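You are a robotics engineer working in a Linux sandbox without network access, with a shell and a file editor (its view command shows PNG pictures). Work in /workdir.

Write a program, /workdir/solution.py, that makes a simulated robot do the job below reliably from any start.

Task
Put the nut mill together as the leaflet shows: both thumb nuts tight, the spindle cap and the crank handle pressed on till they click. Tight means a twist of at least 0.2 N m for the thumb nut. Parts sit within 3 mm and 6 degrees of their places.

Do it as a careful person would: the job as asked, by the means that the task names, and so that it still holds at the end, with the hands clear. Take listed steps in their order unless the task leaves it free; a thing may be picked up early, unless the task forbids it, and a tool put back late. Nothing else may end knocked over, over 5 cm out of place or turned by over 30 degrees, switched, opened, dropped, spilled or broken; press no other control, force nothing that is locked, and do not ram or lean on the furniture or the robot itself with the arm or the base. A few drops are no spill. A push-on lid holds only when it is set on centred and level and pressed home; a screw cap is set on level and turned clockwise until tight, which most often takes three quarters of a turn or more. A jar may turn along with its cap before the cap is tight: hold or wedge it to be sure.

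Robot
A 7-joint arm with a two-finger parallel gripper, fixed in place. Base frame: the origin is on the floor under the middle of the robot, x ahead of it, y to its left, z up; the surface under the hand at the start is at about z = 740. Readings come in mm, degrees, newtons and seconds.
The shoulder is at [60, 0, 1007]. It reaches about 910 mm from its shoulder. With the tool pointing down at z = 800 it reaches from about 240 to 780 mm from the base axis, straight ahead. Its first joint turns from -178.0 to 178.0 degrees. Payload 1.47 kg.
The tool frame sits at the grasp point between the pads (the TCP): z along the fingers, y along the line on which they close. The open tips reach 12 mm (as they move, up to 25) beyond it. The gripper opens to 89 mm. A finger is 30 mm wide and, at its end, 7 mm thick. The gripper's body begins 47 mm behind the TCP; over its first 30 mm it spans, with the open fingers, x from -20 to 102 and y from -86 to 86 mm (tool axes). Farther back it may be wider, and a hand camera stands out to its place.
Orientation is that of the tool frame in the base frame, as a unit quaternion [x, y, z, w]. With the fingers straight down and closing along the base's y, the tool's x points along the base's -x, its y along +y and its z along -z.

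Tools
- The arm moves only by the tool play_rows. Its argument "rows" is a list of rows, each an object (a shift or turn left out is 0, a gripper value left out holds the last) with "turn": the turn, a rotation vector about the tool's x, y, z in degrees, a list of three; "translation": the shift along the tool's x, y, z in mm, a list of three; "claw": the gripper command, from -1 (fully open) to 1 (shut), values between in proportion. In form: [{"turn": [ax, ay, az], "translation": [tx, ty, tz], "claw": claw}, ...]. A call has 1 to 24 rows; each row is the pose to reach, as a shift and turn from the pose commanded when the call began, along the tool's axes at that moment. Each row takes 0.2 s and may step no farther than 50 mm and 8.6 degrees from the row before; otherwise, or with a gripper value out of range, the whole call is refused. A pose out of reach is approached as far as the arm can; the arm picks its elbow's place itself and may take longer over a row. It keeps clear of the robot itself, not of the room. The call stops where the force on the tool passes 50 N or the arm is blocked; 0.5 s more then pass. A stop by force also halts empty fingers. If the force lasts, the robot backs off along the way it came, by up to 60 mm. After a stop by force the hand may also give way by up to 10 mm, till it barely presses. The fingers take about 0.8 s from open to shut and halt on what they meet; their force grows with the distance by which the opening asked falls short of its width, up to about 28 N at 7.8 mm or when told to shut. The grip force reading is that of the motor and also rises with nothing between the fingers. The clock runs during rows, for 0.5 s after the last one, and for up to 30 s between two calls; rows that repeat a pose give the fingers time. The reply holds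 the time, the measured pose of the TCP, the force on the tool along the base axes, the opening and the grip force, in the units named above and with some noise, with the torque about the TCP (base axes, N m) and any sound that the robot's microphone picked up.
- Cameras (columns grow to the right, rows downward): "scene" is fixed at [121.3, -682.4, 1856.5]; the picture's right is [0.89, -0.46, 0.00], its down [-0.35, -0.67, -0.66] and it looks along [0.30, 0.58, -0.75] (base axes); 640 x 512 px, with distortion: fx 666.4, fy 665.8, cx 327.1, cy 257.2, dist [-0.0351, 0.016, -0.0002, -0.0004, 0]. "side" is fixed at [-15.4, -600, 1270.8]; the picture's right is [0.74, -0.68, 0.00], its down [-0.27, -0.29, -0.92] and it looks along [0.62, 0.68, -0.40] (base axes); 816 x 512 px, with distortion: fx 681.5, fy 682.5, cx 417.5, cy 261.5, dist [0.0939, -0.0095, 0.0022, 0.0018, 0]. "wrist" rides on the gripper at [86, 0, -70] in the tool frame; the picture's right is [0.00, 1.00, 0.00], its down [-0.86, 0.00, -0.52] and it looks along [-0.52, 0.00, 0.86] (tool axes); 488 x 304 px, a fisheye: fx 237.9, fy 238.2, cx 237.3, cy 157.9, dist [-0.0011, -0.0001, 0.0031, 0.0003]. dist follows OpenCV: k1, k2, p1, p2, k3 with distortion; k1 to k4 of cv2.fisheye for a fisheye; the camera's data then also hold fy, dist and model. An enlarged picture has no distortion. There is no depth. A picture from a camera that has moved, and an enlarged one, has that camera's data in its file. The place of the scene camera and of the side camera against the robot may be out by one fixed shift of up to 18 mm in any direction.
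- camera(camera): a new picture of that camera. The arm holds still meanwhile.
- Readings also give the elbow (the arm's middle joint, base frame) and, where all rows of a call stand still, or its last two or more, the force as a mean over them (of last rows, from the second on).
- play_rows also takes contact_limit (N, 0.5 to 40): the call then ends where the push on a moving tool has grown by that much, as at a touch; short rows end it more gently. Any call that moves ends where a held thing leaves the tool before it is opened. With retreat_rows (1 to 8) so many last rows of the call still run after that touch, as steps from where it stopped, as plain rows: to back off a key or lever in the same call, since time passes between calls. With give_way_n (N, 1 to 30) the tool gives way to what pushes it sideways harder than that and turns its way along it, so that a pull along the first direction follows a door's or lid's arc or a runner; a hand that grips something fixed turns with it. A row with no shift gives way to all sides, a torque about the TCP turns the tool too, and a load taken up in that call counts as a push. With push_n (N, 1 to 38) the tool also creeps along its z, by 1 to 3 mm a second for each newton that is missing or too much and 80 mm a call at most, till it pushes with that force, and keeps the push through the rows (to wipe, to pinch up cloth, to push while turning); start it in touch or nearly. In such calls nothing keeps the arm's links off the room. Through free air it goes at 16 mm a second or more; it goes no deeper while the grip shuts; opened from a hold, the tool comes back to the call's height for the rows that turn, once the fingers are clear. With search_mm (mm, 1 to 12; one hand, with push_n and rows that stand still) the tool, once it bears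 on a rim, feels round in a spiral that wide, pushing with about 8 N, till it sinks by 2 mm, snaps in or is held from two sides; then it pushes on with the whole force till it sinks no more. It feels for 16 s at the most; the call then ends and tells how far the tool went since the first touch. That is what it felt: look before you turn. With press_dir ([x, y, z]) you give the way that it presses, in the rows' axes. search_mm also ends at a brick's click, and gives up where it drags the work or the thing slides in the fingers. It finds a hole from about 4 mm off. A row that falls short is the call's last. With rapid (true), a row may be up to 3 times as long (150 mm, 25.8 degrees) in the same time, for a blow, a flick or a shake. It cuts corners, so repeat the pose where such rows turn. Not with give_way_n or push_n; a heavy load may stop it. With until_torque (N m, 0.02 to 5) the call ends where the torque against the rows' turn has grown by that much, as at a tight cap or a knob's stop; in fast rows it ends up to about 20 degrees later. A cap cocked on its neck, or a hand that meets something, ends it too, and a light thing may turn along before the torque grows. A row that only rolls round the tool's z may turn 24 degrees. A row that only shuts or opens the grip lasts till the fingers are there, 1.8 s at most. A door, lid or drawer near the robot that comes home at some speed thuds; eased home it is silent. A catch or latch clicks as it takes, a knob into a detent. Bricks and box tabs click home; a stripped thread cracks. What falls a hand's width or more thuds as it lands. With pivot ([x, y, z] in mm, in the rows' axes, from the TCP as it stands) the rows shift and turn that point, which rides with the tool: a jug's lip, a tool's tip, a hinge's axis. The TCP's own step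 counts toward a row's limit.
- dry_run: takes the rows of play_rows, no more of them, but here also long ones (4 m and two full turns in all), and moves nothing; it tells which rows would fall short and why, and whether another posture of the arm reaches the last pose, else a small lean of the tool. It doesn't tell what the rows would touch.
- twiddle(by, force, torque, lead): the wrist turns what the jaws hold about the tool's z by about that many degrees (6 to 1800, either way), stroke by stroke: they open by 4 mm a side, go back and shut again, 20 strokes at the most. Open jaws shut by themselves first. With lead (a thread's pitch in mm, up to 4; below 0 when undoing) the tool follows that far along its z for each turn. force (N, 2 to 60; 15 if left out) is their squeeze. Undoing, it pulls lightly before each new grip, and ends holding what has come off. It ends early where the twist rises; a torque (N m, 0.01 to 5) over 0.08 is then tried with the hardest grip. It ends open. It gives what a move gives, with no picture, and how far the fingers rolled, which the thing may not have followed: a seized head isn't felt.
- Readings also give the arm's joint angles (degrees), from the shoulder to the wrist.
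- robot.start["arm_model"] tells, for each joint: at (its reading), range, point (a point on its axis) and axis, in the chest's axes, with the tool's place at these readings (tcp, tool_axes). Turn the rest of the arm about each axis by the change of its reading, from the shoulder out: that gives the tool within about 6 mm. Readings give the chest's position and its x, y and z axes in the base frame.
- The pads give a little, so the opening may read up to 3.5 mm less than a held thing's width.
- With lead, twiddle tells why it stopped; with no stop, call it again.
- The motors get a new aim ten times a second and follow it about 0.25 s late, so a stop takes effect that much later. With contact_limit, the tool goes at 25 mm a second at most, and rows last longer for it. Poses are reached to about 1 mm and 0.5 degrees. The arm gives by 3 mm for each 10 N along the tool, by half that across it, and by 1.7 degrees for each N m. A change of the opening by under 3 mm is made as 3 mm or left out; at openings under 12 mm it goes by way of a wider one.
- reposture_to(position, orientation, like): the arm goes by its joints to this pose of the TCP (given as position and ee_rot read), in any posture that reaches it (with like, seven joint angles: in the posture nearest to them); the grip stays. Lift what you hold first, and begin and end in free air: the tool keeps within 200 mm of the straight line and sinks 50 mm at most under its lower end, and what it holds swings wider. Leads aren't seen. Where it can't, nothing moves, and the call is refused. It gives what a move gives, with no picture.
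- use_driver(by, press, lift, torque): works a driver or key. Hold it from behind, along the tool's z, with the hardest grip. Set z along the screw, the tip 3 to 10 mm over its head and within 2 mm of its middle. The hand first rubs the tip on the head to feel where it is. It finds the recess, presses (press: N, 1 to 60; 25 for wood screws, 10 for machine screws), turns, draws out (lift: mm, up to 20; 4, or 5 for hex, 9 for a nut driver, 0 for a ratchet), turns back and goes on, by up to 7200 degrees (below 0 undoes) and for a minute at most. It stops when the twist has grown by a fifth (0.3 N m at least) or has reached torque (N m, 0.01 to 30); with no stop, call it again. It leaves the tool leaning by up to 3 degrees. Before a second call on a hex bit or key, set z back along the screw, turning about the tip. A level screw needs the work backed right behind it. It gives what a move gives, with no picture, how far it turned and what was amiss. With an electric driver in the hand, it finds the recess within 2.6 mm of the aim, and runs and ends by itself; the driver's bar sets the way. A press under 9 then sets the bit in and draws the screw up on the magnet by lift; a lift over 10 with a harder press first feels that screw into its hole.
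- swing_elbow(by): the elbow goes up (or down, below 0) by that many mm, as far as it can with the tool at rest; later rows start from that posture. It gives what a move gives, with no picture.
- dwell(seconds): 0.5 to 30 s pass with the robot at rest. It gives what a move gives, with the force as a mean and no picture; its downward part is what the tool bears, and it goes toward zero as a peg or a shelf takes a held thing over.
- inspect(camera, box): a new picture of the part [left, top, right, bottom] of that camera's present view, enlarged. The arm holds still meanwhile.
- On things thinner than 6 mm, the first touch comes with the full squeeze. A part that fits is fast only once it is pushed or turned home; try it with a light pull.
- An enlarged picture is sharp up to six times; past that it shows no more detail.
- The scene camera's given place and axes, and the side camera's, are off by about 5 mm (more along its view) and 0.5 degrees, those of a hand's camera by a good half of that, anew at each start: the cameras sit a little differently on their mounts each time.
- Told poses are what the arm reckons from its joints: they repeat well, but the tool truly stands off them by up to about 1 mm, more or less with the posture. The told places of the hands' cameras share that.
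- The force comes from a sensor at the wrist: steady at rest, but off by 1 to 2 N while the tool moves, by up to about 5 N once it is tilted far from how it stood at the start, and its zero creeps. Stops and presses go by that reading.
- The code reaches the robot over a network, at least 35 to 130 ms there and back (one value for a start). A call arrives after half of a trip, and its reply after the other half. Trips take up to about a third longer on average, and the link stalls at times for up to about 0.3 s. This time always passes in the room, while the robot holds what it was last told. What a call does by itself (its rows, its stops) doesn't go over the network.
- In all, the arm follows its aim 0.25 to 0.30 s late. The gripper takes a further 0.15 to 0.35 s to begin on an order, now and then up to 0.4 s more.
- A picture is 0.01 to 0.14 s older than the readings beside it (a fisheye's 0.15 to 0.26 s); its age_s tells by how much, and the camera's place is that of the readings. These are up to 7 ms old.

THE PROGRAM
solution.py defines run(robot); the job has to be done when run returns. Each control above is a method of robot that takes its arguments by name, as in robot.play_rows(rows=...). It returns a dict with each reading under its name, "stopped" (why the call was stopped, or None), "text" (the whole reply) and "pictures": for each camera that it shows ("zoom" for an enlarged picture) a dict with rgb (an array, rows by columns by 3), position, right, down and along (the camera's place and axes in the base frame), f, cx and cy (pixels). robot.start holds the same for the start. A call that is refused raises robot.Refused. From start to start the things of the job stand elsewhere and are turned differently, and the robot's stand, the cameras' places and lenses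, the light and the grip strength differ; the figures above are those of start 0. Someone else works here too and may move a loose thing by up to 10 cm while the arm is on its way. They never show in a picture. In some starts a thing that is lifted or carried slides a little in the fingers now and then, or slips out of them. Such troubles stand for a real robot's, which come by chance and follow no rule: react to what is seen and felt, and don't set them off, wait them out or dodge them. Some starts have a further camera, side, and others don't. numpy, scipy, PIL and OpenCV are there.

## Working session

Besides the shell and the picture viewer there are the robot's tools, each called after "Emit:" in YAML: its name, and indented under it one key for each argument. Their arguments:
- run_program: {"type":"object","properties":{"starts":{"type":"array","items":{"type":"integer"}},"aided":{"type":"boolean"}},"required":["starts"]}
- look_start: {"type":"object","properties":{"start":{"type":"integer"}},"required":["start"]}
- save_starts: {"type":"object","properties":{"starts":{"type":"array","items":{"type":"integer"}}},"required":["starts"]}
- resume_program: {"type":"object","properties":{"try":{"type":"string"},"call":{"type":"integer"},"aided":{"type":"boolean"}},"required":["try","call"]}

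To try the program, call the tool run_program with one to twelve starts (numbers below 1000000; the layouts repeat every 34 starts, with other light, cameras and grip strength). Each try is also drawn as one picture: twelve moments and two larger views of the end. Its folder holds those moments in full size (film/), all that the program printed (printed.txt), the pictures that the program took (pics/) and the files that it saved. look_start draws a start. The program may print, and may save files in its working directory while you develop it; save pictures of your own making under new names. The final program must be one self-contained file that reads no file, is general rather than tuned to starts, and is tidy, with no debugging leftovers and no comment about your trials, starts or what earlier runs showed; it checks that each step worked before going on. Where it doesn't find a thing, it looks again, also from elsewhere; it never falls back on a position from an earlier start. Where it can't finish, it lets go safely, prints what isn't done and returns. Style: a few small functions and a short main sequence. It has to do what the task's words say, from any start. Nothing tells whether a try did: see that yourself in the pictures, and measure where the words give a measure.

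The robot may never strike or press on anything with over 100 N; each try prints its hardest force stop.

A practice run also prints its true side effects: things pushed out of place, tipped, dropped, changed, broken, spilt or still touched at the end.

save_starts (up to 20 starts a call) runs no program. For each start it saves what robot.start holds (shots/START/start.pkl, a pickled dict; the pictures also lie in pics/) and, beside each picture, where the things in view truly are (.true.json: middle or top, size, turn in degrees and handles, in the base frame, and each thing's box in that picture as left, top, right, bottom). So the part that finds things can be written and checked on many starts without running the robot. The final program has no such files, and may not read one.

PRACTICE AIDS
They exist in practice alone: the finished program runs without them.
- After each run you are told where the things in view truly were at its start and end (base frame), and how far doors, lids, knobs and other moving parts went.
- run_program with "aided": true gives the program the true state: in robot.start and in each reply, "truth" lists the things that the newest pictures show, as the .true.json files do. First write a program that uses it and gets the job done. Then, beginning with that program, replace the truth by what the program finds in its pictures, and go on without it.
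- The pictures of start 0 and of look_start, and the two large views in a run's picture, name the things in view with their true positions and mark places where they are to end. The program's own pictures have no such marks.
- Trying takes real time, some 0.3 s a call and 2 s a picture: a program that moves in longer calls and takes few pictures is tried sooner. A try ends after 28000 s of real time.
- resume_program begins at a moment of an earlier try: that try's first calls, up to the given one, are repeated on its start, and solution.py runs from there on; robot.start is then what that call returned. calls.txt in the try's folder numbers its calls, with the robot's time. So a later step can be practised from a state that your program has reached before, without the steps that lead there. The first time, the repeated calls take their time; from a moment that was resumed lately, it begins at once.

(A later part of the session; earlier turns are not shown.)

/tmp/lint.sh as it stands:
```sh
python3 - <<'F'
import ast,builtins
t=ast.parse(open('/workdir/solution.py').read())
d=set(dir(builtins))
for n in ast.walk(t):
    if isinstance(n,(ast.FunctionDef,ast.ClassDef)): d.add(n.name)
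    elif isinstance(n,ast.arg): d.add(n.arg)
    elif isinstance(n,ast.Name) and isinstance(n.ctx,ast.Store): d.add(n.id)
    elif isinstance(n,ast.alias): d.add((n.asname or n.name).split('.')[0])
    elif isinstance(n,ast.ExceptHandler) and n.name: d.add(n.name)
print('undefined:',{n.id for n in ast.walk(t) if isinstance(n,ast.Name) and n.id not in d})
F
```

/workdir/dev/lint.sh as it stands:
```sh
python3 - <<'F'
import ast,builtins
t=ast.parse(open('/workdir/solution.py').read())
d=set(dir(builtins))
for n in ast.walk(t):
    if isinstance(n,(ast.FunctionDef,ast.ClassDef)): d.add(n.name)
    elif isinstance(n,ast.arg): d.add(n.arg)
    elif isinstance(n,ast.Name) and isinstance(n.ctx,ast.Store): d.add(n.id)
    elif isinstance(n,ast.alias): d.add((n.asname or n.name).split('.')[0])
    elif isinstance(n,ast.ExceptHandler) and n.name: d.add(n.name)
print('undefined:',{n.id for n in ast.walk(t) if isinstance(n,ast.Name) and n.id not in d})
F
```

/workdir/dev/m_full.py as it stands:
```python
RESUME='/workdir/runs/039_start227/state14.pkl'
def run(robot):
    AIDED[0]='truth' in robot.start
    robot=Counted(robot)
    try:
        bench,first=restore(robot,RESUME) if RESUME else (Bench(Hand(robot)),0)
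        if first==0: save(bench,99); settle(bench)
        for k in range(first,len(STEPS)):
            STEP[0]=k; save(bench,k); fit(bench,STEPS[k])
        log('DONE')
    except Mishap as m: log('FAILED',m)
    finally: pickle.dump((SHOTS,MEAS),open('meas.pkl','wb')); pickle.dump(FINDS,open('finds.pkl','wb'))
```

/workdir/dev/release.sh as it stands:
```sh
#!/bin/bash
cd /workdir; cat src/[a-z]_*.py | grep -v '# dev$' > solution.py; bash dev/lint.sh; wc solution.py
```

```bash
cd /workdir; sed -i "s#^RESUME=.*#RESUME=None#" dev/m_full.py; cp -r src dev/src_040; bash dev/release.sh; wc solution.py; grep -n -i "dev\b\|log(\|pickle\|open(\|SHOTS\|FINDS\|start [0-9]\|truth" solution.py; sed -n 1,330p solution.py
```

```text
undefined: set()
 1655  9737 78394 solution.py
 1655  9737 78394 solution.py
364:        self.image = cv2.GaussianBlur(np.log(picture["rgb"].astype(np.float32) + 20), (0, 0), 0.75)
1188:    """Finds the base and calibrates the camera on it; returns the base, the views of it and the survey of the table."""
1313:        """Finds the part on the mill, from up to three sides, or else on the table; returns its height over the seat."""
1627:    """Fits one part and sees that it sits. After a mishap, finds the part again and starts over."""
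"""Puts the nut mill together, guided by edge models of its parts in the wrist camera."""
import collections
import contextlib
import functools
import itertools

import cv2
import numpy as np
from scipy.spatial import ConvexHull
from scipy.spatial.transform import Rotation

TABLE = 740.0
UP = np.array([0.0, 0.0, 1.0])


# ---------------------------------------------------------------- poses (4 x 4; mm, degrees)

def frame(position=(0, 0, 0), turn=(0, 0, 0)):
    pose = np.eye(4)
    pose[:3, :3] = Rotation.from_rotvec(turn, degrees=True).as_matrix()
    pose[:3, 3] = position
    return pose


def flat(x=0.0, y=0.0, z=0.0, yaw=0.0):
    return frame((x, y, z), (0, 0, yaw))


def above(pose, height):
    return frame(height * UP) @ pose


def inv(pose):
    return np.linalg.inv(pose)


def apply(pose, points):
    return np.asarray(points, float) @ pose[:3, :3].T + pose[:3, 3]


def turn_of(pose):
    return Rotation.from_matrix(pose[:3, :3]).as_rotvec(degrees=True)


def yaw_of(pose):
    return np.degrees(np.arctan2(pose[1, 0], pose[0, 0]))


def tilt_of(pose):
    return np.degrees(np.arccos(np.clip(pose[2, 2], -1, 1)))


def bearing(point):
    return np.degrees(np.arctan2(point[1], point[0]))


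def wrap(angle, period=360):
    return (angle + period / 2) % period - period / 2


def norm(vectors):
    return np.linalg.norm(vectors, axis=-1)


def hand_pose(position, heading, lean=0.0):
    """Fingers down, camera side towards heading and raised by lean."""
    return flat(*position, heading) @ frame(turn=(0, -lean, 0)) @ frame(turn=(180, 0, 0))


# ---------------------------------------------------------------- shapes

class Shape:
    """Convex pieces that hide and obstruct, with the edges and outlines that a camera sees of them."""

    def __init__(self):
        self.hulls, self.cones = [], []
        self.edges = np.zeros((0, 6))
        self.skin = np.zeros((0, 3))

    def line(self, a, b):
        a, b = np.array(a, float), np.array(b, float)
        n = max(2, int(norm(b - a) / 2.5))
        points = a + np.outer((np.arange(n) + 0.5) / n, b - a)
        self.edges = np.r_[self.edges, np.c_[points, np.tile((b - a) / norm(b - a), (n, 1))]]
        return self

    def circle(self, radius, z, x=0.0, y=0.0):
        angle = np.linspace(0, 2 * np.pi, int(np.clip(4 * radius, 20, 80)), endpoint=False)
        c, s, o = np.cos(angle), np.sin(angle), 0 * angle
        self.edges = np.r_[self.edges, np.c_[x + radius * c, y + radius * s, z + o, -s, c, o]]
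        return self

    def solid(self, corners):
        self.hulls.append(np.unique(ConvexHull(corners).equations.round(5), axis=0))
        return self

    def lump(self, corners):
        """A convex piece whose edges are not looked for."""
        for a, b in itertools.combinations(np.array(corners, float), 2):
            self.skin = np.r_[self.skin, np.linspace(a, b, int(norm(b - a) / 25) + 2)]
        return self.solid(corners)

    def box(self, xs, ys, zs, drawn=True):
        corners = np.array(list(itertools.product(xs, ys, zs)), float)
        for a, b in itertools.combinations(corners, 2):
            if np.count_nonzero(a != b) == 1:
                self.skin = np.r_[self.skin, np.linspace(a, b, int(norm(b - a) / 5) + 2)]
                if drawn:
                    self.line(a, b)
        return self.solid(corners)

    def lathe(self, profile, x=0.0, y=0.0):
        """A convex body of revolution from (radius, z) pairs."""
        angle = np.linspace(0, 2 * np.pi, 16, endpoint=False)

        def ring(r, z):
            return np.c_[x + r * np.cos(angle), y + r * np.sin(angle), z + 0 * angle]

        for low, high in zip(profile, profile[1:]):
            if high[1] - low[1] > 3:
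                self.cones.append((x, y, *low, *high))
            for r, z in np.linspace(low, high, int((high[1] - low[1]) / 6) + 2):
                self.skin = np.r_[self.skin, ring(r, z)[::1 if r > 7 else 4]]
        return self.solid(np.concatenate([ring(*p) for p in profile]))

    def turned(self, profile, x=0.0, y=0.0):
        for radius, z in profile:
            self.circle(radius, z, x, y)
        return self.lathe(profile, x, y)

    def tube(self, radius, height, bore, chamfer=0.8):
        self.circle(bore + chamfer, 0.5).circle(bore + chamfer, height)
        return self.turned([(radius, 0.5), (radius, height - chamfer), (radius - chamfer, height)])

    def add(self, other, pose):
        """Joins an upright shape on."""
        self.hulls += [planes @ inv(pose) for planes in other.hulls]
        self.edges = np.r_[self.edges, np.c_[apply(pose, other.edges[:, :3]), other.edges[:, 3:] @ pose[:3, :3].T]]
        self.skin = np.r_[self.skin, apply(pose, other.skin)]
        for x, y, r0, z0, r1, z1 in other.cones:
            x, y, rise = apply(pose, (x, y, 0))
            self.cones.append((x, y, r0, z0 + rise, r1, z1 + rise))
        return self

    @property
    def top(self):
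        return self.skin[:, 2].max()

    def outline(self, eye):
        """Edge points with tangents, including the flanks of round pieces as seen from eye."""
        rows = [self.edges]
        for x, y, r0, z0, r1, z1 in self.cones:
            slope = (r1 - r0) / (z1 - z0)
            cosine = (r0 + slope * (eye[2] - z0)) / (np.hypot(eye[0] - x, eye[1] - y) + 1e-9)
            for side in (-1, 1) if abs(cosine) < 0.9 else ():
                angle = np.arctan2(eye[1] - y, eye[0] - x) + side * np.arccos(cosine)
                along = np.array([slope * np.cos(angle), slope * np.sin(angle), 1])
                foot = np.array([x + r0 * np.cos(angle), y + r0 * np.sin(angle), z0])
                n = int(np.clip((z1 - z0) / 1.5, 3, 30))
                points = foot + np.outer((np.arange(n) + 0.5) / n * (z1 - z0), along)
                rows.append(np.c_[points, np.tile(along / norm(along), (n, 1))])
        return np.concatenate(rows)

    def hides(self, points, eye, margin):
        """Which points lie behind the shape, grown by margin, as seen from eye."""
        hidden = np.zeros(len(points), bool)
        for planes in self.hulls:
            start = points @ planes[:, :3].T + planes[:, 3] - margin
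            rate = (eye - points) @ planes[:, :3].T + 1e-9
            cross = -start / rate
            enter = np.where(rate < 0, cross, 0).max(1).clip(0)
            hidden |= enter < np.where(rate > 0, cross, 1).min(1).clip(None, 1)
        return hidden

    def distance(self, points):
        return np.min([(points @ h[:, :3].T + h[:, 3]).max(1) for h in self.hulls], 0)


def tip_reach(opening):
    """How far the finger tips stand beyond the TCP."""
    return np.sqrt(55 ** 2 - (opening / 2 - 9.5) ** 2) - 29.5


@functools.lru_cache(None)
def gripper_shape(opening, with_camera=True):
    shape, tip, pad = Shape(), tip_reach(opening), opening / 2
    knuckle = (53 + 0.73 * pad, tip - 66 - 0.3 * pad)
    for side in (-1, 1):
        for half, outline in (
                (16, [(pad, tip), (pad + 7.5, tip), (pad + 7.5, tip - 40), (pad, tip - 40)]),
                (9, [(pad + 7, tip - 8), (pad + 14, tip - 8), (pad + 14, tip - 40), (pad + 7, tip - 40)]),
                (16, [(pad + 2, tip - 39), (pad + 17, tip - 39), (pad + 17, tip - 50), (min(12, pad + 2), -50), (38, -50)]),
                (9, [(pad + 17, tip - 42), (pad + 34, tip - 60), knuckle, (knuckle[0], knuckle[1] - 12), (45, -98), (38, -50)])):
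            shape.lump([(x, side * y, z) for x in (-half, half) for y, z in outline])
    shape.lump([(x * half, y, z) for half, z in ((22, -47), (38, -140), (38, -230)) for x in (-1, 1) for y in (-51, 51)])
    if with_camera:
        shape.box((-57, -30), (-17, 17), (-121, -79), False).box((74, 111), (-15, 15), (-104, -64), False)
        shape.lump([(x, y, z) for x, z in ((35, -130), (35, -112), (85, -85), (85, -100)) for y in (-6, 6)])
    return shape


def leaflet_shape():
    shape, slope = Shape(), np.array([0, 0.5, 0.866])
    for up in (4, 12.5, 100, 188):
        shape.line(up * slope - (201, 0, 0), up * slope + (201, 0, 0))
    for x in (-210.5, -201, -120.8, -40.3, 40.3, 120.8, 201, 210.5):
        shape.line(12 * slope + (x, 0, 0), 188 * slope + (x, 0, 0))
    shape.skin = np.array([up * slope + (x, 0, 0) for x in (-211, 211) for up in range(0, 311, 10)])
    return shape.solid(np.r_[shape.skin, [(-211, 155, 0), (211, 155, 0)]])


STUD, STUD_TOP, WALL_TOP, FLOOR = 50.0, 170.0, 64.0, 10.0


def base_shape():
    shape = Shape().box((-66, 66), (-66, 66), (0, FLOOR)).box((-42, 42), (46.6, 57.3), (FLOOR, WALL_TOP))
    for side in (-1, 1):
        shape.box((side * 42, side * 58), (-52, 57.3), (FLOOR, WALL_TOP))
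        shape.turned([(3.9, WALL_TOP), (3.9, STUD_TOP - 1.4), (2.9, STUD_TOP)], side * STUD)
    return shape


def rim_shape():
    shape, corners = Shape(), [(-36, -42, 48), (36, -42, 48), (36, 42, 48), (-36, 42, 48)]
    for a, b in zip(corners, corners[1:] + corners[:1]):
        shape.line(a, b)
    return shape


def cup_shape():
    return rim_shape().box((-40, 40), (-46, 46), (0, 48)).box((-9, 9), (-68, -46), (16, 32), False)


def deck_shape():
    shape = Shape().box((-58, 58), (-52, 52), (0, 6)).circle(4.8, 6, -STUD).circle(4.8, 6, STUD)
    return shape.circle(23.3, 21).turned([(27, 6), (27, 20.2), (26.2, 21)])


def bridge_shape():
    return Shape().box((-64, 64), (-14, 14), (0, 8)).circle(5.6, 8).circle(4.8, 8, -STUD).circle(4.8, 8, STUD)


PIN, IN_STAND = 64.0, 7.0


def crank_shape():
    shape = Shape().tube(10.5, 15.5, 5.4).box((10, 75.5), (-7, 7), (0, 6.5))
    return shape.turned([(3.9, 6.5), (3.9, 32), (2.9, 33)], PIN)


def spindle_shape():
    shape = Shape().lathe([(4, 0), (4, 6)]).turned([(14.5, 6), (14.5, 10), (8, 34)])
    return shape.turned([(5, 34), (5, 130.5), (3.5, 132)])


def stand_shape():
    return Shape().turned([(22, 0), (22, 13)])


def tip_shape(radius, face, chamfer):
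    return Shape().circle(radius, -chamfer).circle(face, 0).lathe([(radius, -20), (radius, -chamfer), (face, 0)])


SHAPES = {
    "base": base_shape(), "cup": cup_shape(), "deck": deck_shape(), "bridge": bridge_shape(),
    "leaflet": leaflet_shape(), "crank": crank_shape(), "spindle": spindle_shape(), "rim": rim_shape(),
    "stand": stand_shape(), "spindle in stand": spindle_shape().add(stand_shape(), flat(z=-IN_STAND)),
    "knob": Shape().lathe([(3.5, 0), (3.5, 11)]).turned([(3.5, 11), (8, 15), (8, 21.5)]),
    "stud tip": tip_shape(3.9, 2.9, 1.4), "spindle tip": tip_shape(5, 3.5, 1.5), "pin tip": tip_shape(3.9, 2.9, 1.1),
    "burr ring": Shape().tube(22, 28, 16, 1.2),
    "auger": Shape().circle(6.3, 32).turned([(9.4, 1), (9.5, 32)]),
    "hopper": Shape().circle(34.8, 52).circle(23, 0).turned([(26, 0), (26, 17)]).turned([(26, 17), (38, 37.5), (38, 52)]),
    "sleeve": Shape().tube(9.4, 74, 4.5),
    "nut": Shape().tube(13.4, 14, 4.3),
    "collar": Shape().tube(12, 12, 5.4),
    "red ring": Shape().tube(18, 11, 5.4),
    "cap": Shape().circle(11, 8.7).circle(5.2, 0.6).turned([(11, 0.6), (11, 13.5)]).lathe([(11, 13.5), (4, 18)]),
    "handle": Shape().turned([(12.3, 0.5), (12.3, 26.1)]).circle(13.8, 32.5).circle(11.9, 39.7)
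                     .lathe([(12, 27), (13.8, 32.5), (11.9, 39.7)]).lathe([(11.9, 39.7), (4, 43)]),
}
SYMMETRY = {"base": 360, "cup": 360, "crank": 360, "leaflet": 360, "deck": 180, "bridge": 180}


def on_side(height, slope=0.0):
    return frame((0, 0, TABLE + height), (0, 90 - slope, 0))


ON_ITS_BACK = on_side(46) @ flat(yaw=-90)
LYING = {
    "cup": [ON_ITS_BACK, on_side(40), on_side(48, -90)],
    "burr ring": [on_side(22)], "spindle": [on_side(15.25, -4.5)], "auger": [on_side(9.5)], "sleeve": [on_side(9.4)],
    "hopper": [on_side(24.7, 18), on_side(52, -90)], "nut": [on_side(13.4)], "collar": [on_side(12)],
    "red ring": [on_side(18)], "crank": [on_side(10.5) @ flat(yaw=yaw) for yaw in (-87, 87)],
    "cap": [on_side(11)], "handle": [on_side(12.3, 2.7)],
}


# ---------------------------------------------------------------- measuring in pictures

class Thing:
    def __init__(self, kind, pose, shape=None):
        self.kind, self.pose, self.shape = kind, pose, shape or SHAPES[kind]

    @property
    def place(self):
        return self.pose[:3, 3]

    @property
    def skin(self):
        return apply(self.pose, self.shape.skin)

    @property
    def middle(self):
        return (self.skin.min(0) + self.skin.max(0)) / 2

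    @property
    def lying(self):
        return tilt_of(self.pose) > 45

    @property
    def oriented(self):
        """Whether it matters how the thing is turned on the table."""
        return abs(self.pose[2, 2]) < 0.7 or self.kind in SYMMETRY

    @property
    def upended(self):
        """The pose in which its two ends have changed places."""
        return self.pose @ frame(self.shape.top * UP, (180, 0, 0))

    @property
```

Emit:
run_program:
  starts: [237,238,239,240,241,242,243,244,245,246,247,248]

```text
start 237: the program ran to its end; ended at 806 s after 552 calls; force stops 0; side effects: none; picture: runs/041_start237/film.png
truly, at the start (base frame, mm): nut mill base middle [537.0, 83.0, 825.0], turned -92.0 degrees; meal cup middle [504.0, 309.0, 764.0], turned -75.0 degrees; mill deck middle [651.0, 294.0, 750.0], turned -85.0 degrees; burr ring middle [596.0, -156.0, 754.0], turned -178.0 degrees; burr spindle middle [673.0, 178.0, 813.0], turned -101.0 degrees; feed auger middle [432.0, 155.0, 756.0], turned -25.0 degrees; copper hopper middle [682.0, -172.0, 766.0], turned -178.0 degrees; spacer sleeve middle [733.0, 92.0, 777.0], turned -84.0 degrees; spacer sleeve middle [704.0, -85.0, 777.0], turned -64.0 degrees; mill bridge middle [665.0, 70.0, 744.0], turned -89.0 degrees; blue thrust collar middle [530.0, -81.0, 746.0], turned -9.0 degrees; red setting ring middle [474.0, -120.0, 745.0], turned -111.0 degrees; mill crank middle [453.0, -66.0, 756.0], turned 173.0 degrees; thumb nut middle [366.0, 105.0, 747.0], turned -90.0 degrees; thumb nut middle [575.0, 192.0, 747.0], turned -179.0 degrees; spindle cap middle [373.0, 175.0, 749.0], turned -157.0 degrees
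truly, at the end (base frame, mm): nut mill base middle [537.0, 83.0, 825.0], turned -92.0 degrees; meal cup middle [525.0, 82.0, 776.0], turned -92.0 degrees; mill deck middle [583.0, 215.0, 761.0], turned -101.0 degrees; burr ring middle [596.0, -156.0, 754.0], turned -178.0 degrees; burr spindle middle [673.0, 178.0, 813.0], turned -101.0 degrees; feed auger middle [432.0, 155.0, 756.0], turned -25.0 degrees; copper hopper middle [682.0, -172.0, 766.0], turned -178.0 degrees; spacer sleeve middle [733.0, 92.0, 777.0], turned -84.0 degrees; spacer sleeve middle [704.0, -85.0, 777.0], turned -64.0 degrees; mill bridge middle [665.0, 70.0, 744.0], turned -89.0 degrees; blue thrust collar middle [530.0, -81.0, 746.0], turned -9.0 degrees; red setting ring middle [474.0, -120.0, 745.0], turned -111.0 degrees; mill crank middle [453.0, -66.0, 756.0], turned 173.0 degrees; thumb nut middle [366.0, 105.0, 747.0], turned -90.0 degrees; thumb nut middle [578.0, 190.0, 747.0], turned -170.0 degrees; spindle cap middle [373.0, 175.0, 749.0], turned -157.0 degrees
the part has slipped out of the fingers; looking again
something is in the way of the deck; looking again
something is in the way of the deck; looking again
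something is in the way of the deck; looking again
something is in the way of the deck; looking again
something is in the way of the deck; looking again
something is in the way of the deck; looking again
something is in the way of the deck; looking again
something is in the way of the deck; looking again
something is in the way of the deck; looking again
something is in the way of the deck; looking again
something is in the way of the deck; looking again
Stopping: the deck could not be fitted. Not fitted: deck, burr ring, spindle, auger, sleeve, sleeve, hopper, bridge, nut, nut, collar, red ring, crank, cap, handle.

start 238: the program ran to its end; ended at 1245 s after 623 calls; force stops 0; side effects: none; picture: runs/041_start238/film.png
truly, at the start (base frame, mm): nut mill base middle [516.0, 130.0, 825.0], turned -91.0 degrees; meal cup middle [450.0, 320.0, 764.0], turned -72.0 degrees; mill deck middle [675.0, 301.0, 750.0], turned -90.0 degrees; burr ring middle [389.0, 82.0, 754.0], turned -139.0 degrees; burr spindle middle [718.0, 194.0, 813.0], turned -88.0 degrees; feed auger middle [547.0, -166.0, 756.0], turned -84.0 degrees; copper hopper middle [736.0, -177.0, 766.0], turned -127.0 degrees; spacer sleeve middle [658.0, -84.0, 777.0], turned -66.0 degrees; spacer sleeve middle [726.0, -25.0, 777.0], turned -116.0 degrees; mill bridge middle [673.0, 80.0, 744.0], turned -85.0 degrees; blue thrust collar middle [452.0, -71.0, 746.0], turned 178.0 degrees; red setting ring middle [602.0, -61.0, 745.0], turned 143.0 degrees; mill crank middle [530.0, -25.0, 756.0], turned 83.0 degrees; thumb nut middle [424.0, -23.0, 747.0], turned 171.0 degrees; thumb nut middle [385.0, 151.0, 747.0], turned 12.0 degrees; spindle cap middle [673.0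, -25.0, 749.0], turned 26.0 degrees
truly, at the end (base frame, mm): nut mill base middle [516.0, 129.0, 825.0], turned -91.0 degrees; meal cup middle [505.0, 130.0, 776.0], turned -91.0 degrees; mill deck middle [516.0, 129.0, 816.0], turned -90.0 degrees; burr ring middle [517.0, 129.0, 826.0], turned 175.0 degrees; burr spindle middle [517.0, 129.0, 874.0], turned -97.0 degrees; feed auger middle [517.0, 129.0, 857.0], turned -51.0 degrees; copper hopper middle [518.0, 128.0, 853.0], turned -80.0 degrees; spacer sleeve middle [516.0, 79.0, 849.0], turned -7.0 degrees; spacer sleeve middle [517.0, 179.0, 849.0], turned 3.0 degrees; mill bridge middle [517.0, 129.0, 890.0], turned -91.0 degrees; blue thrust collar middle [517.0, 128.0, 900.0], turned -137.0 degrees; red setting ring middle [517.0, 128.0, 912.0], turned -158.0 degrees; mill crank middle [517.0, 95.0, 932.0], turned -90.0 degrees; thumb nut middle [516.0, 80.0, 901.0], turned -95.0 degrees; thumb nut middle [517.0, 179.0, 901.0], turned 25.0 degrees; spindle cap middle [517.0, 128.0, 943.0], turned 47.0 degrees
the part has slipped out of the fingers; looking again
the handle has moved; looking again
The mill is put together.

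start 239: the program ran to its end; ended at 1237 s after 598 calls; force stops 0; side effects: none; picture: runs/041_start239/film.png
truly, at the start (base frame, mm): nut mill base middle [438.0, 68.0, 825.0], turned 108.0 degrees; meal cup middle [648.0, 265.0, 764.0], turned -82.0 degrees; mill deck middle [785.0, 252.0, 750.0], turned -83.0 degrees; burr ring middle [619.0, -122.0, 754.0], turned 4.0 degrees; burr spindle middle [819.0, 133.0, 813.0], turned -87.0 degrees; feed auger middle [501.0, -212.0, 756.0], turned -140.0 degrees; copper hopper middle [751.0, -184.0, 766.0], turned -86.0 degrees; spacer sleeve middle [826.0, 29.0, 777.0], turned -99.0 degrees; spacer sleeve middle [751.0, -116.0, 777.0], turned -84.0 degrees; mill bridge middle [738.0, 19.0, 744.0], turned 93.0 degrees; blue thrust collar middle [684.0, -87.0, 746.0], turned -73.0 degrees; red setting ring middle [592.0, -197.0, 745.0], turned -143.0 degrees; mill crank middle [494.0, -79.0, 756.0], turned -61.0 degrees; thumb nut middle [513.0, 230.0, 747.0], turned 50.0 degrees; thumb nut middle [563.0, 79.0, 747.0], turned -73.0 degrees; spindle cap middle [565.0, -17.0, 749.0], turned 170.0 degrees
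truly, at the end (base frame, mm): nut mill base middle [438.0, 68.0, 825.0], turned 107.0 degrees; meal cup middle [448.0, 72.0, 776.0], turned 107.0 degrees; mill deck middle [439.0, 67.0, 816.0], turned -73.0 degrees; burr ring middle [440.0, 68.0, 826.0], turned -54.0 degrees; burr spindle middle [439.0, 67.0, 874.0], turned -84.0 degrees; feed auger middle [440.0, 67.0, 857.0], turned -100.0 degrees; copper hopper middle [440.0, 68.0, 853.0], turned -100.0 degrees; spacer sleeve middle [454.0, 20.0, 849.0], turned -7.0 degrees; spacer sleeve middle [423.0, 116.0, 849.0], turned -37.0 degrees; mill bridge middle [439.0, 68.0, 890.0], turned 107.0 degrees; blue thrust collar middle [440.0, 68.0, 900.0], turned -146.0 degrees; red setting ring middle [439.0, 68.0, 912.0], turned -172.0 degrees; mill crank middle [431.0, 100.0, 932.0], turned 106.0 degrees; thumb nut middle [423.0, 116.0, 901.0], turned -79.0 degrees; thumb nut middle [453.0, 20.0, 901.0], turned 171.0 degrees; spindle cap middle [440.0, 68.0, 943.0], turned -171.0 degrees
the part has slipped out of the fingers; looking again
the part has slipped out of the fingers; looking again
the part has slipped out of the fingers; looking again
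The mill is put together.

start 240: the program ran to its end; ended at 1293 s after 624 calls; force stops 0; side effects: none; picture: runs/041_start240/film.png
truly, at the start (base frame, mm): nut mill base middle [596.0, 113.0, 825.0], turned -2.0 degrees; meal cup middle [424.0, 324.0, 764.0], turned -49.0 degrees; mill deck middle [651.0, 329.0, 750.0], turned -99.0 degrees; burr ring middle [395.0, 78.0, 754.0], turned -85.0 degrees; burr spindle middle [767.0, 263.0, 813.0], turned -92.0 degrees; feed auger middle [603.0, -46.0, 756.0], turned 71.0 degrees; copper hopper middle [700.0, -56.0, 766.0], turned 12.0 degrees; spacer sleeve middle [746.0, 122.0, 777.0], turned -107.0 degrees; spacer sleeve middle [741.0, 29.0, 777.0], turned -85.0 degrees; mill bridge middle [700.0, 124.0, 744.0], turned -85.0 degrees; blue thrust collar middle [337.0, -9.0, 746.0], turned -167.0 degrees; red setting ring middle [610.0, -110.0, 745.0], turned 109.0 degrees; mill crank middle [522.0, -93.0, 756.0], turned 75.0 degrees; thumb nut middle [448.0, 147.0, 747.0], turned -44.0 degrees; thumb nut middle [541.0, 331.0, 747.0], turned 12.0 degrees; spindle cap middle [552.0, 231.0, 749.0], turned 58.0 degrees
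truly, at the end (base frame, mm): nut mill base middle [596.0, 113.0, 825.0], turned -2.0 degrees; meal cup middle [597.0, 102.0, 776.0], turned -2.0 degrees; mill deck middle [596.0, 113.0, 816.0], turned 178.0 degrees; burr ring middle [596.0, 113.0, 826.0], turned -87.0 degrees; burr spindle middle [596.0, 113.0, 874.0], turned -97.0 degrees; feed auger middle [596.0, 113.0, 857.0], turned 109.0 degrees; copper hopper middle [596.0, 113.0, 853.0], turned 23.0 degrees; spacer sleeve middle [546.0, 114.0, 849.0], turned -154.0 degrees; spacer sleeve middle [646.0, 111.0, 849.0], turned -57.0 degrees; mill bridge middle [595.0, 113.0, 890.0], turned 178.0 degrees; blue thrust collar middle [597.0, 113.0, 900.0], turned -168.0 degrees; red setting ring middle [596.0, 113.0, 912.0], turned 139.0 degrees; mill crank middle [630.0, 112.0, 932.0], turned -2.0 degrees; thumb nut middle [546.0, 115.0, 901.0], turned -89.0 degrees; thumb nut middle [646.0, 112.0, 901.0], turned -48.0 degrees; spindle cap middle [596.0, 113.0, 943.0], turned 6.0 degrees
the part has slipped out of the fingers; looking again
The mill is put together.

start 241: the program ran to its end; ended at 1127 s after 543 calls; force stops 0; side effects: none; picture: runs/041_start241/film.png
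truly, at the start (base frame, mm): nut mill base middle [530.0, 110.0, 825.0], turned -90.0 degrees; meal cup middle [437.0, 267.0, 764.0], turned -2.0 degrees; mill deck middle [669.0, 301.0, 750.0], turned -92.0 degrees; burr ring middle [598.0, -164.0, 754.0], turned -146.0 degrees; burr spindle middle [726.0, 189.0, 813.0], turned -87.0 degrees; feed auger middle [613.0, -106.0, 756.0], turned 172.0 degrees; copper hopper middle [706.0, -184.0, 766.0], turned 20.0 degrees; spacer sleeve middle [722.0, 105.0, 777.0], turned -89.0 degrees; spacer sleeve middle [607.0, -60.0, 777.0], turned -95.0 degrees; mill bridge middle [372.0, -39.0, 744.0], turned -93.0 degrees; blue thrust collar middle [547.0, -50.0, 746.0], turned -154.0 degrees; red setting ring middle [669.0, 91.0, 745.0], turned -141.0 degrees; mill crank middle [467.0, -38.0, 756.0], turned -44.0 degrees; thumb nut middle [340.0, 73.0, 747.0], turned -170.0 degrees; thumb nut middle [627.0, 168.0, 747.0], turned -3.0 degrees; spindle cap middle [417.0, 118.0, 749.0], turned -139.0 degrees
truly, at the end (base frame, mm): nut mill base middle [530.0, 110.0, 825.0], turned -90.0 degrees; meal cup middle [519.0, 110.0, 776.0], turned -90.0 degrees; mill deck middle [530.0, 110.0, 816.0], turned -90.0 degrees; burr ring middle [530.0, 110.0, 826.0], turned -11.0 degrees; burr spindle middle [531.0, 109.0, 874.0], turned -111.0 degrees; feed auger middle [530.0, 109.0, 857.0], turned 85.0 degrees; copper hopper middle [531.0, 109.0, 853.0], turned 78.0 degrees; spacer sleeve middle [530.0, 61.0, 849.0], turned -74.0 degrees; spacer sleeve middle [530.0, 160.0, 849.0], turned -46.0 degrees; mill bridge middle [531.0, 109.0, 890.0], turned 90.0 degrees; blue thrust collar middle [532.0, 109.0, 900.0], turned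 -67.0 degrees; red setting ring middle [532.0, 108.0, 912.0], turned -98.0 degrees; mill crank middle [531.0, 75.0, 932.0], turned -92.0 degrees; thumb nut middle [530.0, 60.0, 901.0], turned -108.0 degrees; thumb nut middle [530.0, 160.0, 901.0], turned 59.0 degrees; spindle cap middle [532.0, 108.0, 943.0], turned 62.0 degrees
The mill is put together.

start 242: the program ran to its end; ended at 1098 s after 565 calls; force stops 0; side effects: none; picture: runs/041_start242/film.png
truly, at the start (base frame, mm): nut mill base middle [530.0, 60.0, 825.0], turned -90.0 degrees; meal cup middle [345.0, 183.0, 764.0], turned -33.0 degrees; mill deck middle [664.0, 256.0, 750.0], turned -100.0 degrees; burr ring middle [374.0, -23.0, 754.0], turned 45.0 degrees; burr spindle middle [715.0, 89.0, 813.0], turned -90.0 degrees; feed auger middle [677.0, -121.0, 756.0], turned 55.0 degrees; copper hopper middle [731.0, -224.0, 766.0], turned -127.0 degrees; spacer sleeve middle [692.0, -33.0, 777.0], turned -78.0 degrees; spacer sleeve middle [736.0, -121.0, 777.0], turned -71.0 degrees; mill bridge middle [651.0, 73.0, 744.0], turned -93.0 degrees; blue thrust collar middle [449.0, -212.0, 746.0], turned 92.0 degrees; red setting ring middle [291.0, -185.0, 745.0], turned -60.0 degrees; mill crank middle [614.0, -178.0, 756.0], turned -1.0 degrees; thumb nut middle [500.0, 250.0, 747.0], turned -51.0 degrees; thumb nut middle [565.0, -46.0, 747.0], turned 149.0 degrees; spindle cap middle [491.0, -243.0, 749.0], turned -22.0 degrees
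truly, at the end (base frame, mm): nut mill base middle [530.0, 60.0, 825.0], turned -90.0 degrees; meal cup middle [519.0, 60.0, 776.0], turned -90.0 degrees; mill deck middle [530.0, 60.0, 816.0], turned -90.0 degrees; burr ring middle [530.0, 60.0, 826.0], turned 90.0 degrees; burr spindle middle [531.0, 61.0, 874.0], turned -91.0 degrees; feed auger middle [530.0, 60.0, 857.0], turned 89.0 degrees; copper hopper middle [531.0, 60.0, 853.0], turned -81.0 degrees; spacer sleeve middle [530.0, 110.0, 849.0], turned -17.0 degrees; spacer sleeve middle [530.0, 10.0, 849.0], turned 33.0 degrees; mill bridge middle [531.0, 60.0, 890.0], turned -90.0 degrees; blue thrust collar middle [531.0, 60.0, 900.0], turned -148.0 degrees; red setting ring middle [531.0, 60.0, 912.0], turned 28.0 degrees; mill crank middle [530.0, 27.0, 932.0], turned -91.0 degrees; thumb nut middle [530.0, 10.0, 901.0], turned -16.0 degrees; thumb nut middle [530.0, 110.0, 901.0], turned -60.0 degrees; spindle cap middle [531.0, 60.0, 943.0], turned 23.0 degrees
the cup has moved; looking again
The mill is put together.

start 243: the program ran to its end; ended at 1577 s after 922 calls; force stops 0; side effects: none; picture: runs/041_start243/film.png
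truly, at the start (base frame, mm): nut mill base middle [533.0, 9.0, 825.0], turned -91.0 degrees; meal cup middle [446.0, 181.0, 764.0], turned -101.0 degrees; mill deck middle [686.0, 188.0, 750.0], turned -93.0 degrees; burr ring middle [406.0, -264.0, 754.0], turned -150.0 degrees; burr spindle middle [683.0, 77.0, 813.0], turned -89.0 degrees; feed auger middle [613.0, -173.0, 756.0], turned 90.0 degrees; copper hopper middle [741.0, -276.0, 766.0], turned -38.0 degrees; spacer sleeve middle [714.0, -21.0, 777.0], turned -88.0 degrees; spacer sleeve middle [726.0, -187.0, 777.0], turned -110.0 degrees; mill bridge middle [640.0, -74.0, 744.0], turned -86.0 degrees; blue thrust collar middle [346.0, -22.0, 746.0], turned -27.0 degrees; red setting ring middle [495.0, -194.0, 745.0], turned -91.0 degrees; mill crank middle [543.0, -128.0, 756.0], turned -92.0 degrees; thumb nut middle [465.0, -92.0, 747.0], turned 168.0 degrees; thumb nut middle [346.0, 41.0, 747.0], turned -115.0 degrees; spindle cap middle [588.0, 141.0, 749.0], turned -6.0 degrees
truly, at the end (base frame, mm): nut mill base middle [533.0, 9.0, 825.0], turned -91.0 degrees; meal cup middle [522.0, 9.0, 776.0], turned -91.0 degrees; mill deck middle [533.0, 9.0, 816.0], turned -91.0 degrees; burr ring middle [533.0, 9.0, 826.0], turned -76.0 degrees; burr spindle middle [533.0, 9.0, 874.0], turned -90.0 degrees; feed auger middle [533.0, 9.0, 857.0], turned -168.0 degrees; copper hopper middle [533.0, 9.0, 853.0], turned 22.0 degrees; spacer sleeve middle [533.0, 59.0, 849.0], turned -59.0 degrees; spacer sleeve middle [532.0, -41.0, 849.0], turned -110.0 degrees; mill bridge middle [533.0, 8.0, 890.0], turned 89.0 degrees; blue thrust collar middle [533.0, 9.0, 900.0], turned 92.0 degrees;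 red setting ring middle [533.0, 8.0, 912.0], turned -46.0 degrees; mill crank middle [533.0, -25.0, 932.0], turned -90.0 degrees; thumb nut middle [533.0, 59.0, 901.0], turned -28.0 degrees; thumb nut middle [532.0, -41.0, 901.0], turned 54.0 degrees; spindle cap middle [533.0, 9.0, 943.0], turned -68.0 degrees
the part has slipped out of the fingers; looking again
the handle has moved; looking again
the handle has moved; looking again
the part has slipped out of the fingers; looking again
The mill is put together.

start 244: the program ran to its end; ended at 1153 s after 564 calls; force stops 0; side effects: none; picture: runs/041_start244/film.png
truly, at the start (base frame, mm): nut mill base middle [593.0, 10.0, 825.0], turned -97.0 degrees; meal cup middle [575.0, 258.0, 764.0], turned -91.0 degrees; mill deck middle [738.0, 246.0, 750.0], turned -98.0 degrees; burr ring middle [700.0, -121.0, 754.0], turned 103.0 degrees; burr spindle middle [668.0, 135.0, 813.0], turned -127.0 degrees; feed auger middle [619.0, -107.0, 756.0], turned -162.0 degrees; copper hopper middle [784.0, -219.0, 766.0], turned -150.0 degrees; spacer sleeve middle [779.0, -6.0, 777.0], turned -72.0 degrees; spacer sleeve middle [696.0, -34.0, 777.0], turned -73.0 degrees; mill bridge middle [758.0, 98.0, 744.0], turned -71.0 degrees; blue thrust collar middle [461.0, 149.0, 746.0], turned -179.0 degrees; red setting ring middle [491.0, -207.0, 745.0], turned -174.0 degrees; mill crank middle [470.0, 5.0, 756.0], turned -57.0 degrees; thumb nut middle [390.0, 110.0, 747.0], turned 11.0 degrees; thumb nut middle [571.0, 125.0, 747.0], turned 152.0 degrees; spindle cap middle [587.0, -190.0, 749.0], turned -35.0 degrees
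truly, at the end (base frame, mm): nut mill base middle [593.0, 10.0, 825.0], turned -97.0 degrees; meal cup middle [582.0, 12.0, 776.0], turned -97.0 degrees; mill deck middle [593.0, 11.0, 816.0], turned -97.0 degrees; burr ring middle [594.0, 11.0, 826.0], turned -139.0 degrees; burr spindle middle [593.0, 10.0, 874.0], turned -157.0 degrees; feed auger middle [594.0, 10.0, 857.0], turned 120.0 degrees; copper hopper middle [595.0, 10.0, 853.0], turned -96.0 degrees; spacer sleeve middle [587.0, -40.0, 849.0], turned 26.0 degrees; spacer sleeve middle [599.0, 60.0, 849.0], turned -20.0 degrees; mill bridge middle [594.0, 10.0, 890.0], turned 83.0 degrees; blue thrust collar middle [594.0, 10.0, 900.0], turned -112.0 degrees; red setting ring middle [594.0, 9.0, 912.0], turned -91.0 degrees; mill crank middle [590.0, -23.0, 932.0], turned -97.0 degrees; thumb nut middle [587.0, -39.0, 901.0], turned 52.0 degrees; thumb nut middle [600.0, 60.0, 901.0], turned 127.0 degrees; spindle cap middle [594.0, 9.0, 943.0], turned -20.0 degrees
the burr ring has moved; looking again
The mill is put together.

start 245: the program ran to its end; ended at 1167 s after 590 calls; force stops 0; side effects: none; picture: runs/041_start245/film.png
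truly, at the start (base frame, mm): nut mill base middle [574.0, 91.0, 825.0], turned -86.0 degrees; meal cup middle [544.0, 309.0, 764.0], turned -83.0 degrees; mill deck middle [712.0, 298.0, 750.0], turned 3.0 degrees; burr ring middle [411.0, 70.0, 754.0], turned -34.0 degrees; burr spindle middle [775.0, 130.0, 813.0], turned -83.0 degrees; feed auger middle [546.0, -126.0, 756.0], turned -168.0 degrees; copper hopper middle [756.0, -149.0, 766.0], turned -76.0 degrees; spacer sleeve middle [766.0, 69.0, 777.0], turned -77.0 degrees; spacer sleeve middle [741.0, -36.0, 777.0], turned -119.0 degrees; mill bridge middle [693.0, 125.0, 744.0], turned -91.0 degrees; blue thrust collar middle [452.0, -31.0, 746.0], turned -114.0 degrees; red setting ring middle [668.0, -186.0, 745.0], turned 114.0 degrees; mill crank middle [567.0, -63.0, 756.0], turned 160.0 degrees; thumb nut middle [399.0, 244.0, 747.0], turned 81.0 degrees; thumb nut middle [558.0, 219.0, 747.0], turned 171.0 degrees; spindle cap middle [464.0, -80.0, 749.0], turned 164.0 degrees
truly, at the end (base frame, mm): nut mill base middle [574.0, 91.0, 825.0], turned -86.0 degrees; meal cup middle [563.0, 90.0, 776.0], turned -86.0 degrees; mill deck middle [575.0, 91.0, 816.0], turned -86.0 degrees; burr ring middle [575.0, 92.0, 826.0], turned 1.0 degrees; burr spindle middle [575.0, 90.0, 874.0], turned -85.0 degrees; feed auger middle [575.0, 91.0, 857.0], turned -115.0 degrees; copper hopper middle [575.0, 91.0, 853.0], turned -10.0 degrees; spacer sleeve middle [578.0, 41.0, 849.0], turned -57.0 degrees; spacer sleeve middle [570.0, 141.0, 849.0], turned -55.0 degrees; mill bridge middle [574.0, 90.0, 890.0], turned 94.0 degrees; blue thrust collar middle [575.0, 90.0, 900.0], turned 43.0 degrees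; red setting ring middle [575.0, 89.0, 912.0], turned -166.0 degrees; mill crank middle [578.0, 56.0, 932.0], turned -85.0 degrees; thumb nut middle [578.0, 41.0, 901.0], turned -60.0 degrees; thumb nut middle [570.0, 141.0, 901.0], turned -10.0 degrees; spindle cap middle [575.0, 89.0, 943.0], turned -154.0 degrees
the nut has moved; looking again
The mill is put together.

start 246: the program ran to its end; ended at 1159 s after 574 calls; force stops 0; side effects: none; picture: runs/041_start246/film.png
truly, at the start (base frame, mm): nut mill base middle [564.0, -28.0, 825.0], turned -141.0 degrees; meal cup middle [720.0, 20.0, 764.0], turned 29.0 degrees; mill deck middle [847.0, -137.0, 750.0], turned -133.0 degrees; burr ring middle [561.0, -373.0, 754.0], turned 1.0 degrees; burr spindle middle [746.0, -322.0, 813.0], turned -121.0 degrees; feed auger middle [544.0, -172.0, 756.0], turned 172.0 degrees; copper hopper middle [537.0, -495.0, 766.0], turned 3.0 degrees; spacer sleeve middle [721.0, -385.0, 777.0], turned -132.0 degrees; spacer sleeve middle [690.0, -292.0, 777.0], turned -151.0 degrees; mill bridge middle [599.0, -246.0, 744.0], turned -103.0 degrees; blue thrust collar middle [375.0, -209.0, 746.0], turned 112.0 degrees; red setting ring middle [610.0, -429.0, 745.0], turned 24.0 degrees; mill crank middle [414.0, -414.0, 756.0], turned 108.0 degrees; thumb nut middle [445.0, -179.0, 747.0], turned -26.0 degrees; thumb nut middle [477.0, -234.0, 747.0], turned -116.0 degrees; spindle cap middle [720.0, -123.0, 749.0], turned -22.0 degrees
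truly, at the end (base frame, mm): nut mill base middle [564.0, -28.0, 825.0], turned -141.0 degrees; meal cup middle [558.0, -19.0, 776.0], turned -141.0 degrees; mill deck middle [564.0, -28.0, 816.0], turned -141.0 degrees; burr ring middle [564.0, -28.0, 826.0], turned 10.0 degrees; burr spindle middle [565.0, -29.0, 874.0], turned -63.0 degrees; feed auger middle [564.0, -29.0, 857.0], turned -81.0 degrees; copper hopper middle [564.0, -29.0, 853.0], turned 43.0 degrees; spacer sleeve middle [525.0, -60.0, 849.0], turned -80.0 degrees; spacer sleeve middle [603.0, 3.0, 849.0], turned -113.0 degrees; mill bridge middle [564.0, -29.0, 890.0], turned 39.0 degrees; blue thrust collar middle [565.0, -29.0, 900.0], turned 180.0 degrees; red setting ring middle [564.0, -29.0, 912.0], turned 30.0 degrees; mill crank middle [538.0, -50.0, 932.0], turned -142.0 degrees; thumb nut middle [525.0, -59.0, 901.0], turned 1.0 degrees; thumb nut middle [603.0, 4.0, 901.0], turned -62.0 degrees; spindle cap middle [564.0, -30.0, 943.0], turned -69.0 degrees
The mill is put together.

start 247: the program ran to its end; ended at 1387 s after 718 calls; force stops 0; side effects: none; picture: runs/041_start247/film.png
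truly, at the start (base frame, mm): nut mill base middle [577.0, 152.0, 825.0], turned -89.0 degrees; meal cup middle [575.0, 364.0, 764.0], turned -85.0 degrees; mill deck middle [724.0, 357.0, 750.0], turned -93.0 degrees; burr ring middle [541.0, 270.0, 754.0], turned -109.0 degrees; burr spindle middle [764.0, 222.0, 813.0], turned -94.0 degrees; feed auger middle [458.0, 57.0, 756.0], turned -109.0 degrees; copper hopper middle [578.0, -32.0, 766.0], turned 116.0 degrees; spacer sleeve middle [778.0, 120.0, 777.0], turned -74.0 degrees; spacer sleeve middle [690.0, -50.0, 777.0], turned -57.0 degrees; mill bridge middle [725.0, 99.0, 744.0], turned -84.0 degrees; blue thrust collar middle [665.0, 44.0, 746.0], turned 60.0 degrees; red setting ring middle [673.0, -130.0, 745.0], turned -37.0 degrees; mill crank middle [440.0, 129.0, 756.0], turned -31.0 degrees; thumb nut middle [477.0, 297.0, 747.0], turned -60.0 degrees; thumb nut middle [695.0, 206.0, 747.0], turned 37.0 degrees; spindle cap middle [386.0, 60.0, 749.0], turned -19.0 degrees
truly, at the end (base frame, mm): nut mill base middle [577.0, 152.0, 825.0], turned -89.0 degrees; meal cup middle [566.0, 153.0, 776.0], turned -89.0 degrees; mill deck middle [577.0, 152.0, 816.0], turned -89.0 degrees; burr ring middle [578.0, 153.0, 826.0], turned -138.0 degrees; burr spindle middle [577.0, 152.0, 874.0], turned -105.0 degrees; feed auger middle [577.0, 153.0, 857.0], turned -84.0 degrees; copper hopper middle [578.0, 152.0, 853.0], turned 102.0 degrees; spacer sleeve middle [579.0, 102.0, 849.0], turned -44.0 degrees; spacer sleeve middle [577.0, 202.0, 849.0], turned 4.0 degrees; mill bridge middle [578.0, 152.0, 890.0], turned -89.0 degrees; blue thrust collar middle [578.0, 152.0, 900.0], turned -178.0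 degrees; red setting ring middle [578.0, 151.0, 912.0], turned -18.0 degrees; mill crank middle [577.0, 118.0, 932.0], turned -91.0 degrees; thumb nut middle [578.0, 102.0, 901.0], turned -25.0 degrees; thumb nut middle [576.0, 202.0, 901.0], turned 83.0 degrees; spindle cap middle [578.0, 151.0, 943.0], turned -15.0 degrees
the hopper has moved; looking again
the part has slipped out of the fingers; looking again
the part has slipped out of the fingers; looking again
The mill is put together.

start 248: the program ran to its end; ended at 1179 s after 595 calls; force stops 0; side effects: none; picture: runs/041_start248/film.png
truly, at the start (base frame, mm): nut mill base middle [527.0, 128.0, 825.0], turned -94.0 degrees; meal cup middle [376.0, 256.0, 764.0], turned 145.0 degrees; mill deck middle [626.0, 289.0, 750.0], turned -84.0 degrees; burr ring middle [376.0, -56.0, 754.0], turned 106.0 degrees; burr spindle middle [711.0, 176.0, 813.0], turned -79.0 degrees; feed auger middle [545.0, 31.0, 756.0], turned -8.0 degrees; copper hopper middle [661.0, -120.0, 766.0], turned -100.0 degrees; spacer sleeve middle [702.0, 46.0, 777.0], turned -77.0 degrees; spacer sleeve middle [714.0, -17.0, 777.0], turned -111.0 degrees; mill bridge middle [390.0, 93.0, 744.0], turned 64.0 degrees; blue thrust collar middle [746.0, -203.0, 746.0], turned -143.0 degrees; red setting ring middle [542.0, -55.0, 745.0], turned 49.0 degrees; mill crank middle [580.0, -140.0, 756.0], turned 80.0 degrees; thumb nut middle [630.0, 180.0, 747.0], turned -110.0 degrees; thumb nut middle [719.0, 102.0, 747.0], turned 167.0 degrees; spindle cap middle [362.0, -156.0, 749.0], turned 5.0 degrees
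truly, at the end (base frame, mm): nut mill base middle [527.0, 128.0, 825.0], turned -94.0 degrees; meal cup middle [516.0, 128.0, 776.0], turned -94.0 degrees; mill deck middle [527.0, 128.0, 816.0], turned -94.0 degrees; burr ring middle [527.0, 128.0, 826.0], turned 162.0 degrees; burr spindle middle [527.0, 128.0, 874.0], turned -34.0 degrees; feed auger middle [527.0, 128.0, 857.0], turned -44.0 degrees; copper hopper middle [527.0, 128.0, 853.0], turned -43.0 degrees; spacer sleeve middle [524.0, 78.0, 849.0], turned 17.0 degrees; spacer sleeve middle [530.0, 178.0, 849.0], turned -10.0 degrees; mill bridge middle [527.0, 128.0, 890.0], turned 86.0 degrees; blue thrust collar middle [528.0, 128.0, 900.0], turned -46.0 degrees; red setting ring middle [528.0, 127.0, 912.0], turned 133.0 degrees; mill crank middle [525.0, 94.0, 932.0], turned -94.0 degrees; thumb nut middle [531.0, 177.0, 901.0], turned -52.0 degrees; thumb nut middle [524.0, 78.0, 901.0], turned 59.0 degrees; spindle cap middle [528.0, 127.0, 943.0], turned 36.0 degrees
the auger has moved; looking again
the part has slipped out of the fingers; looking again
The mill is put together.
```

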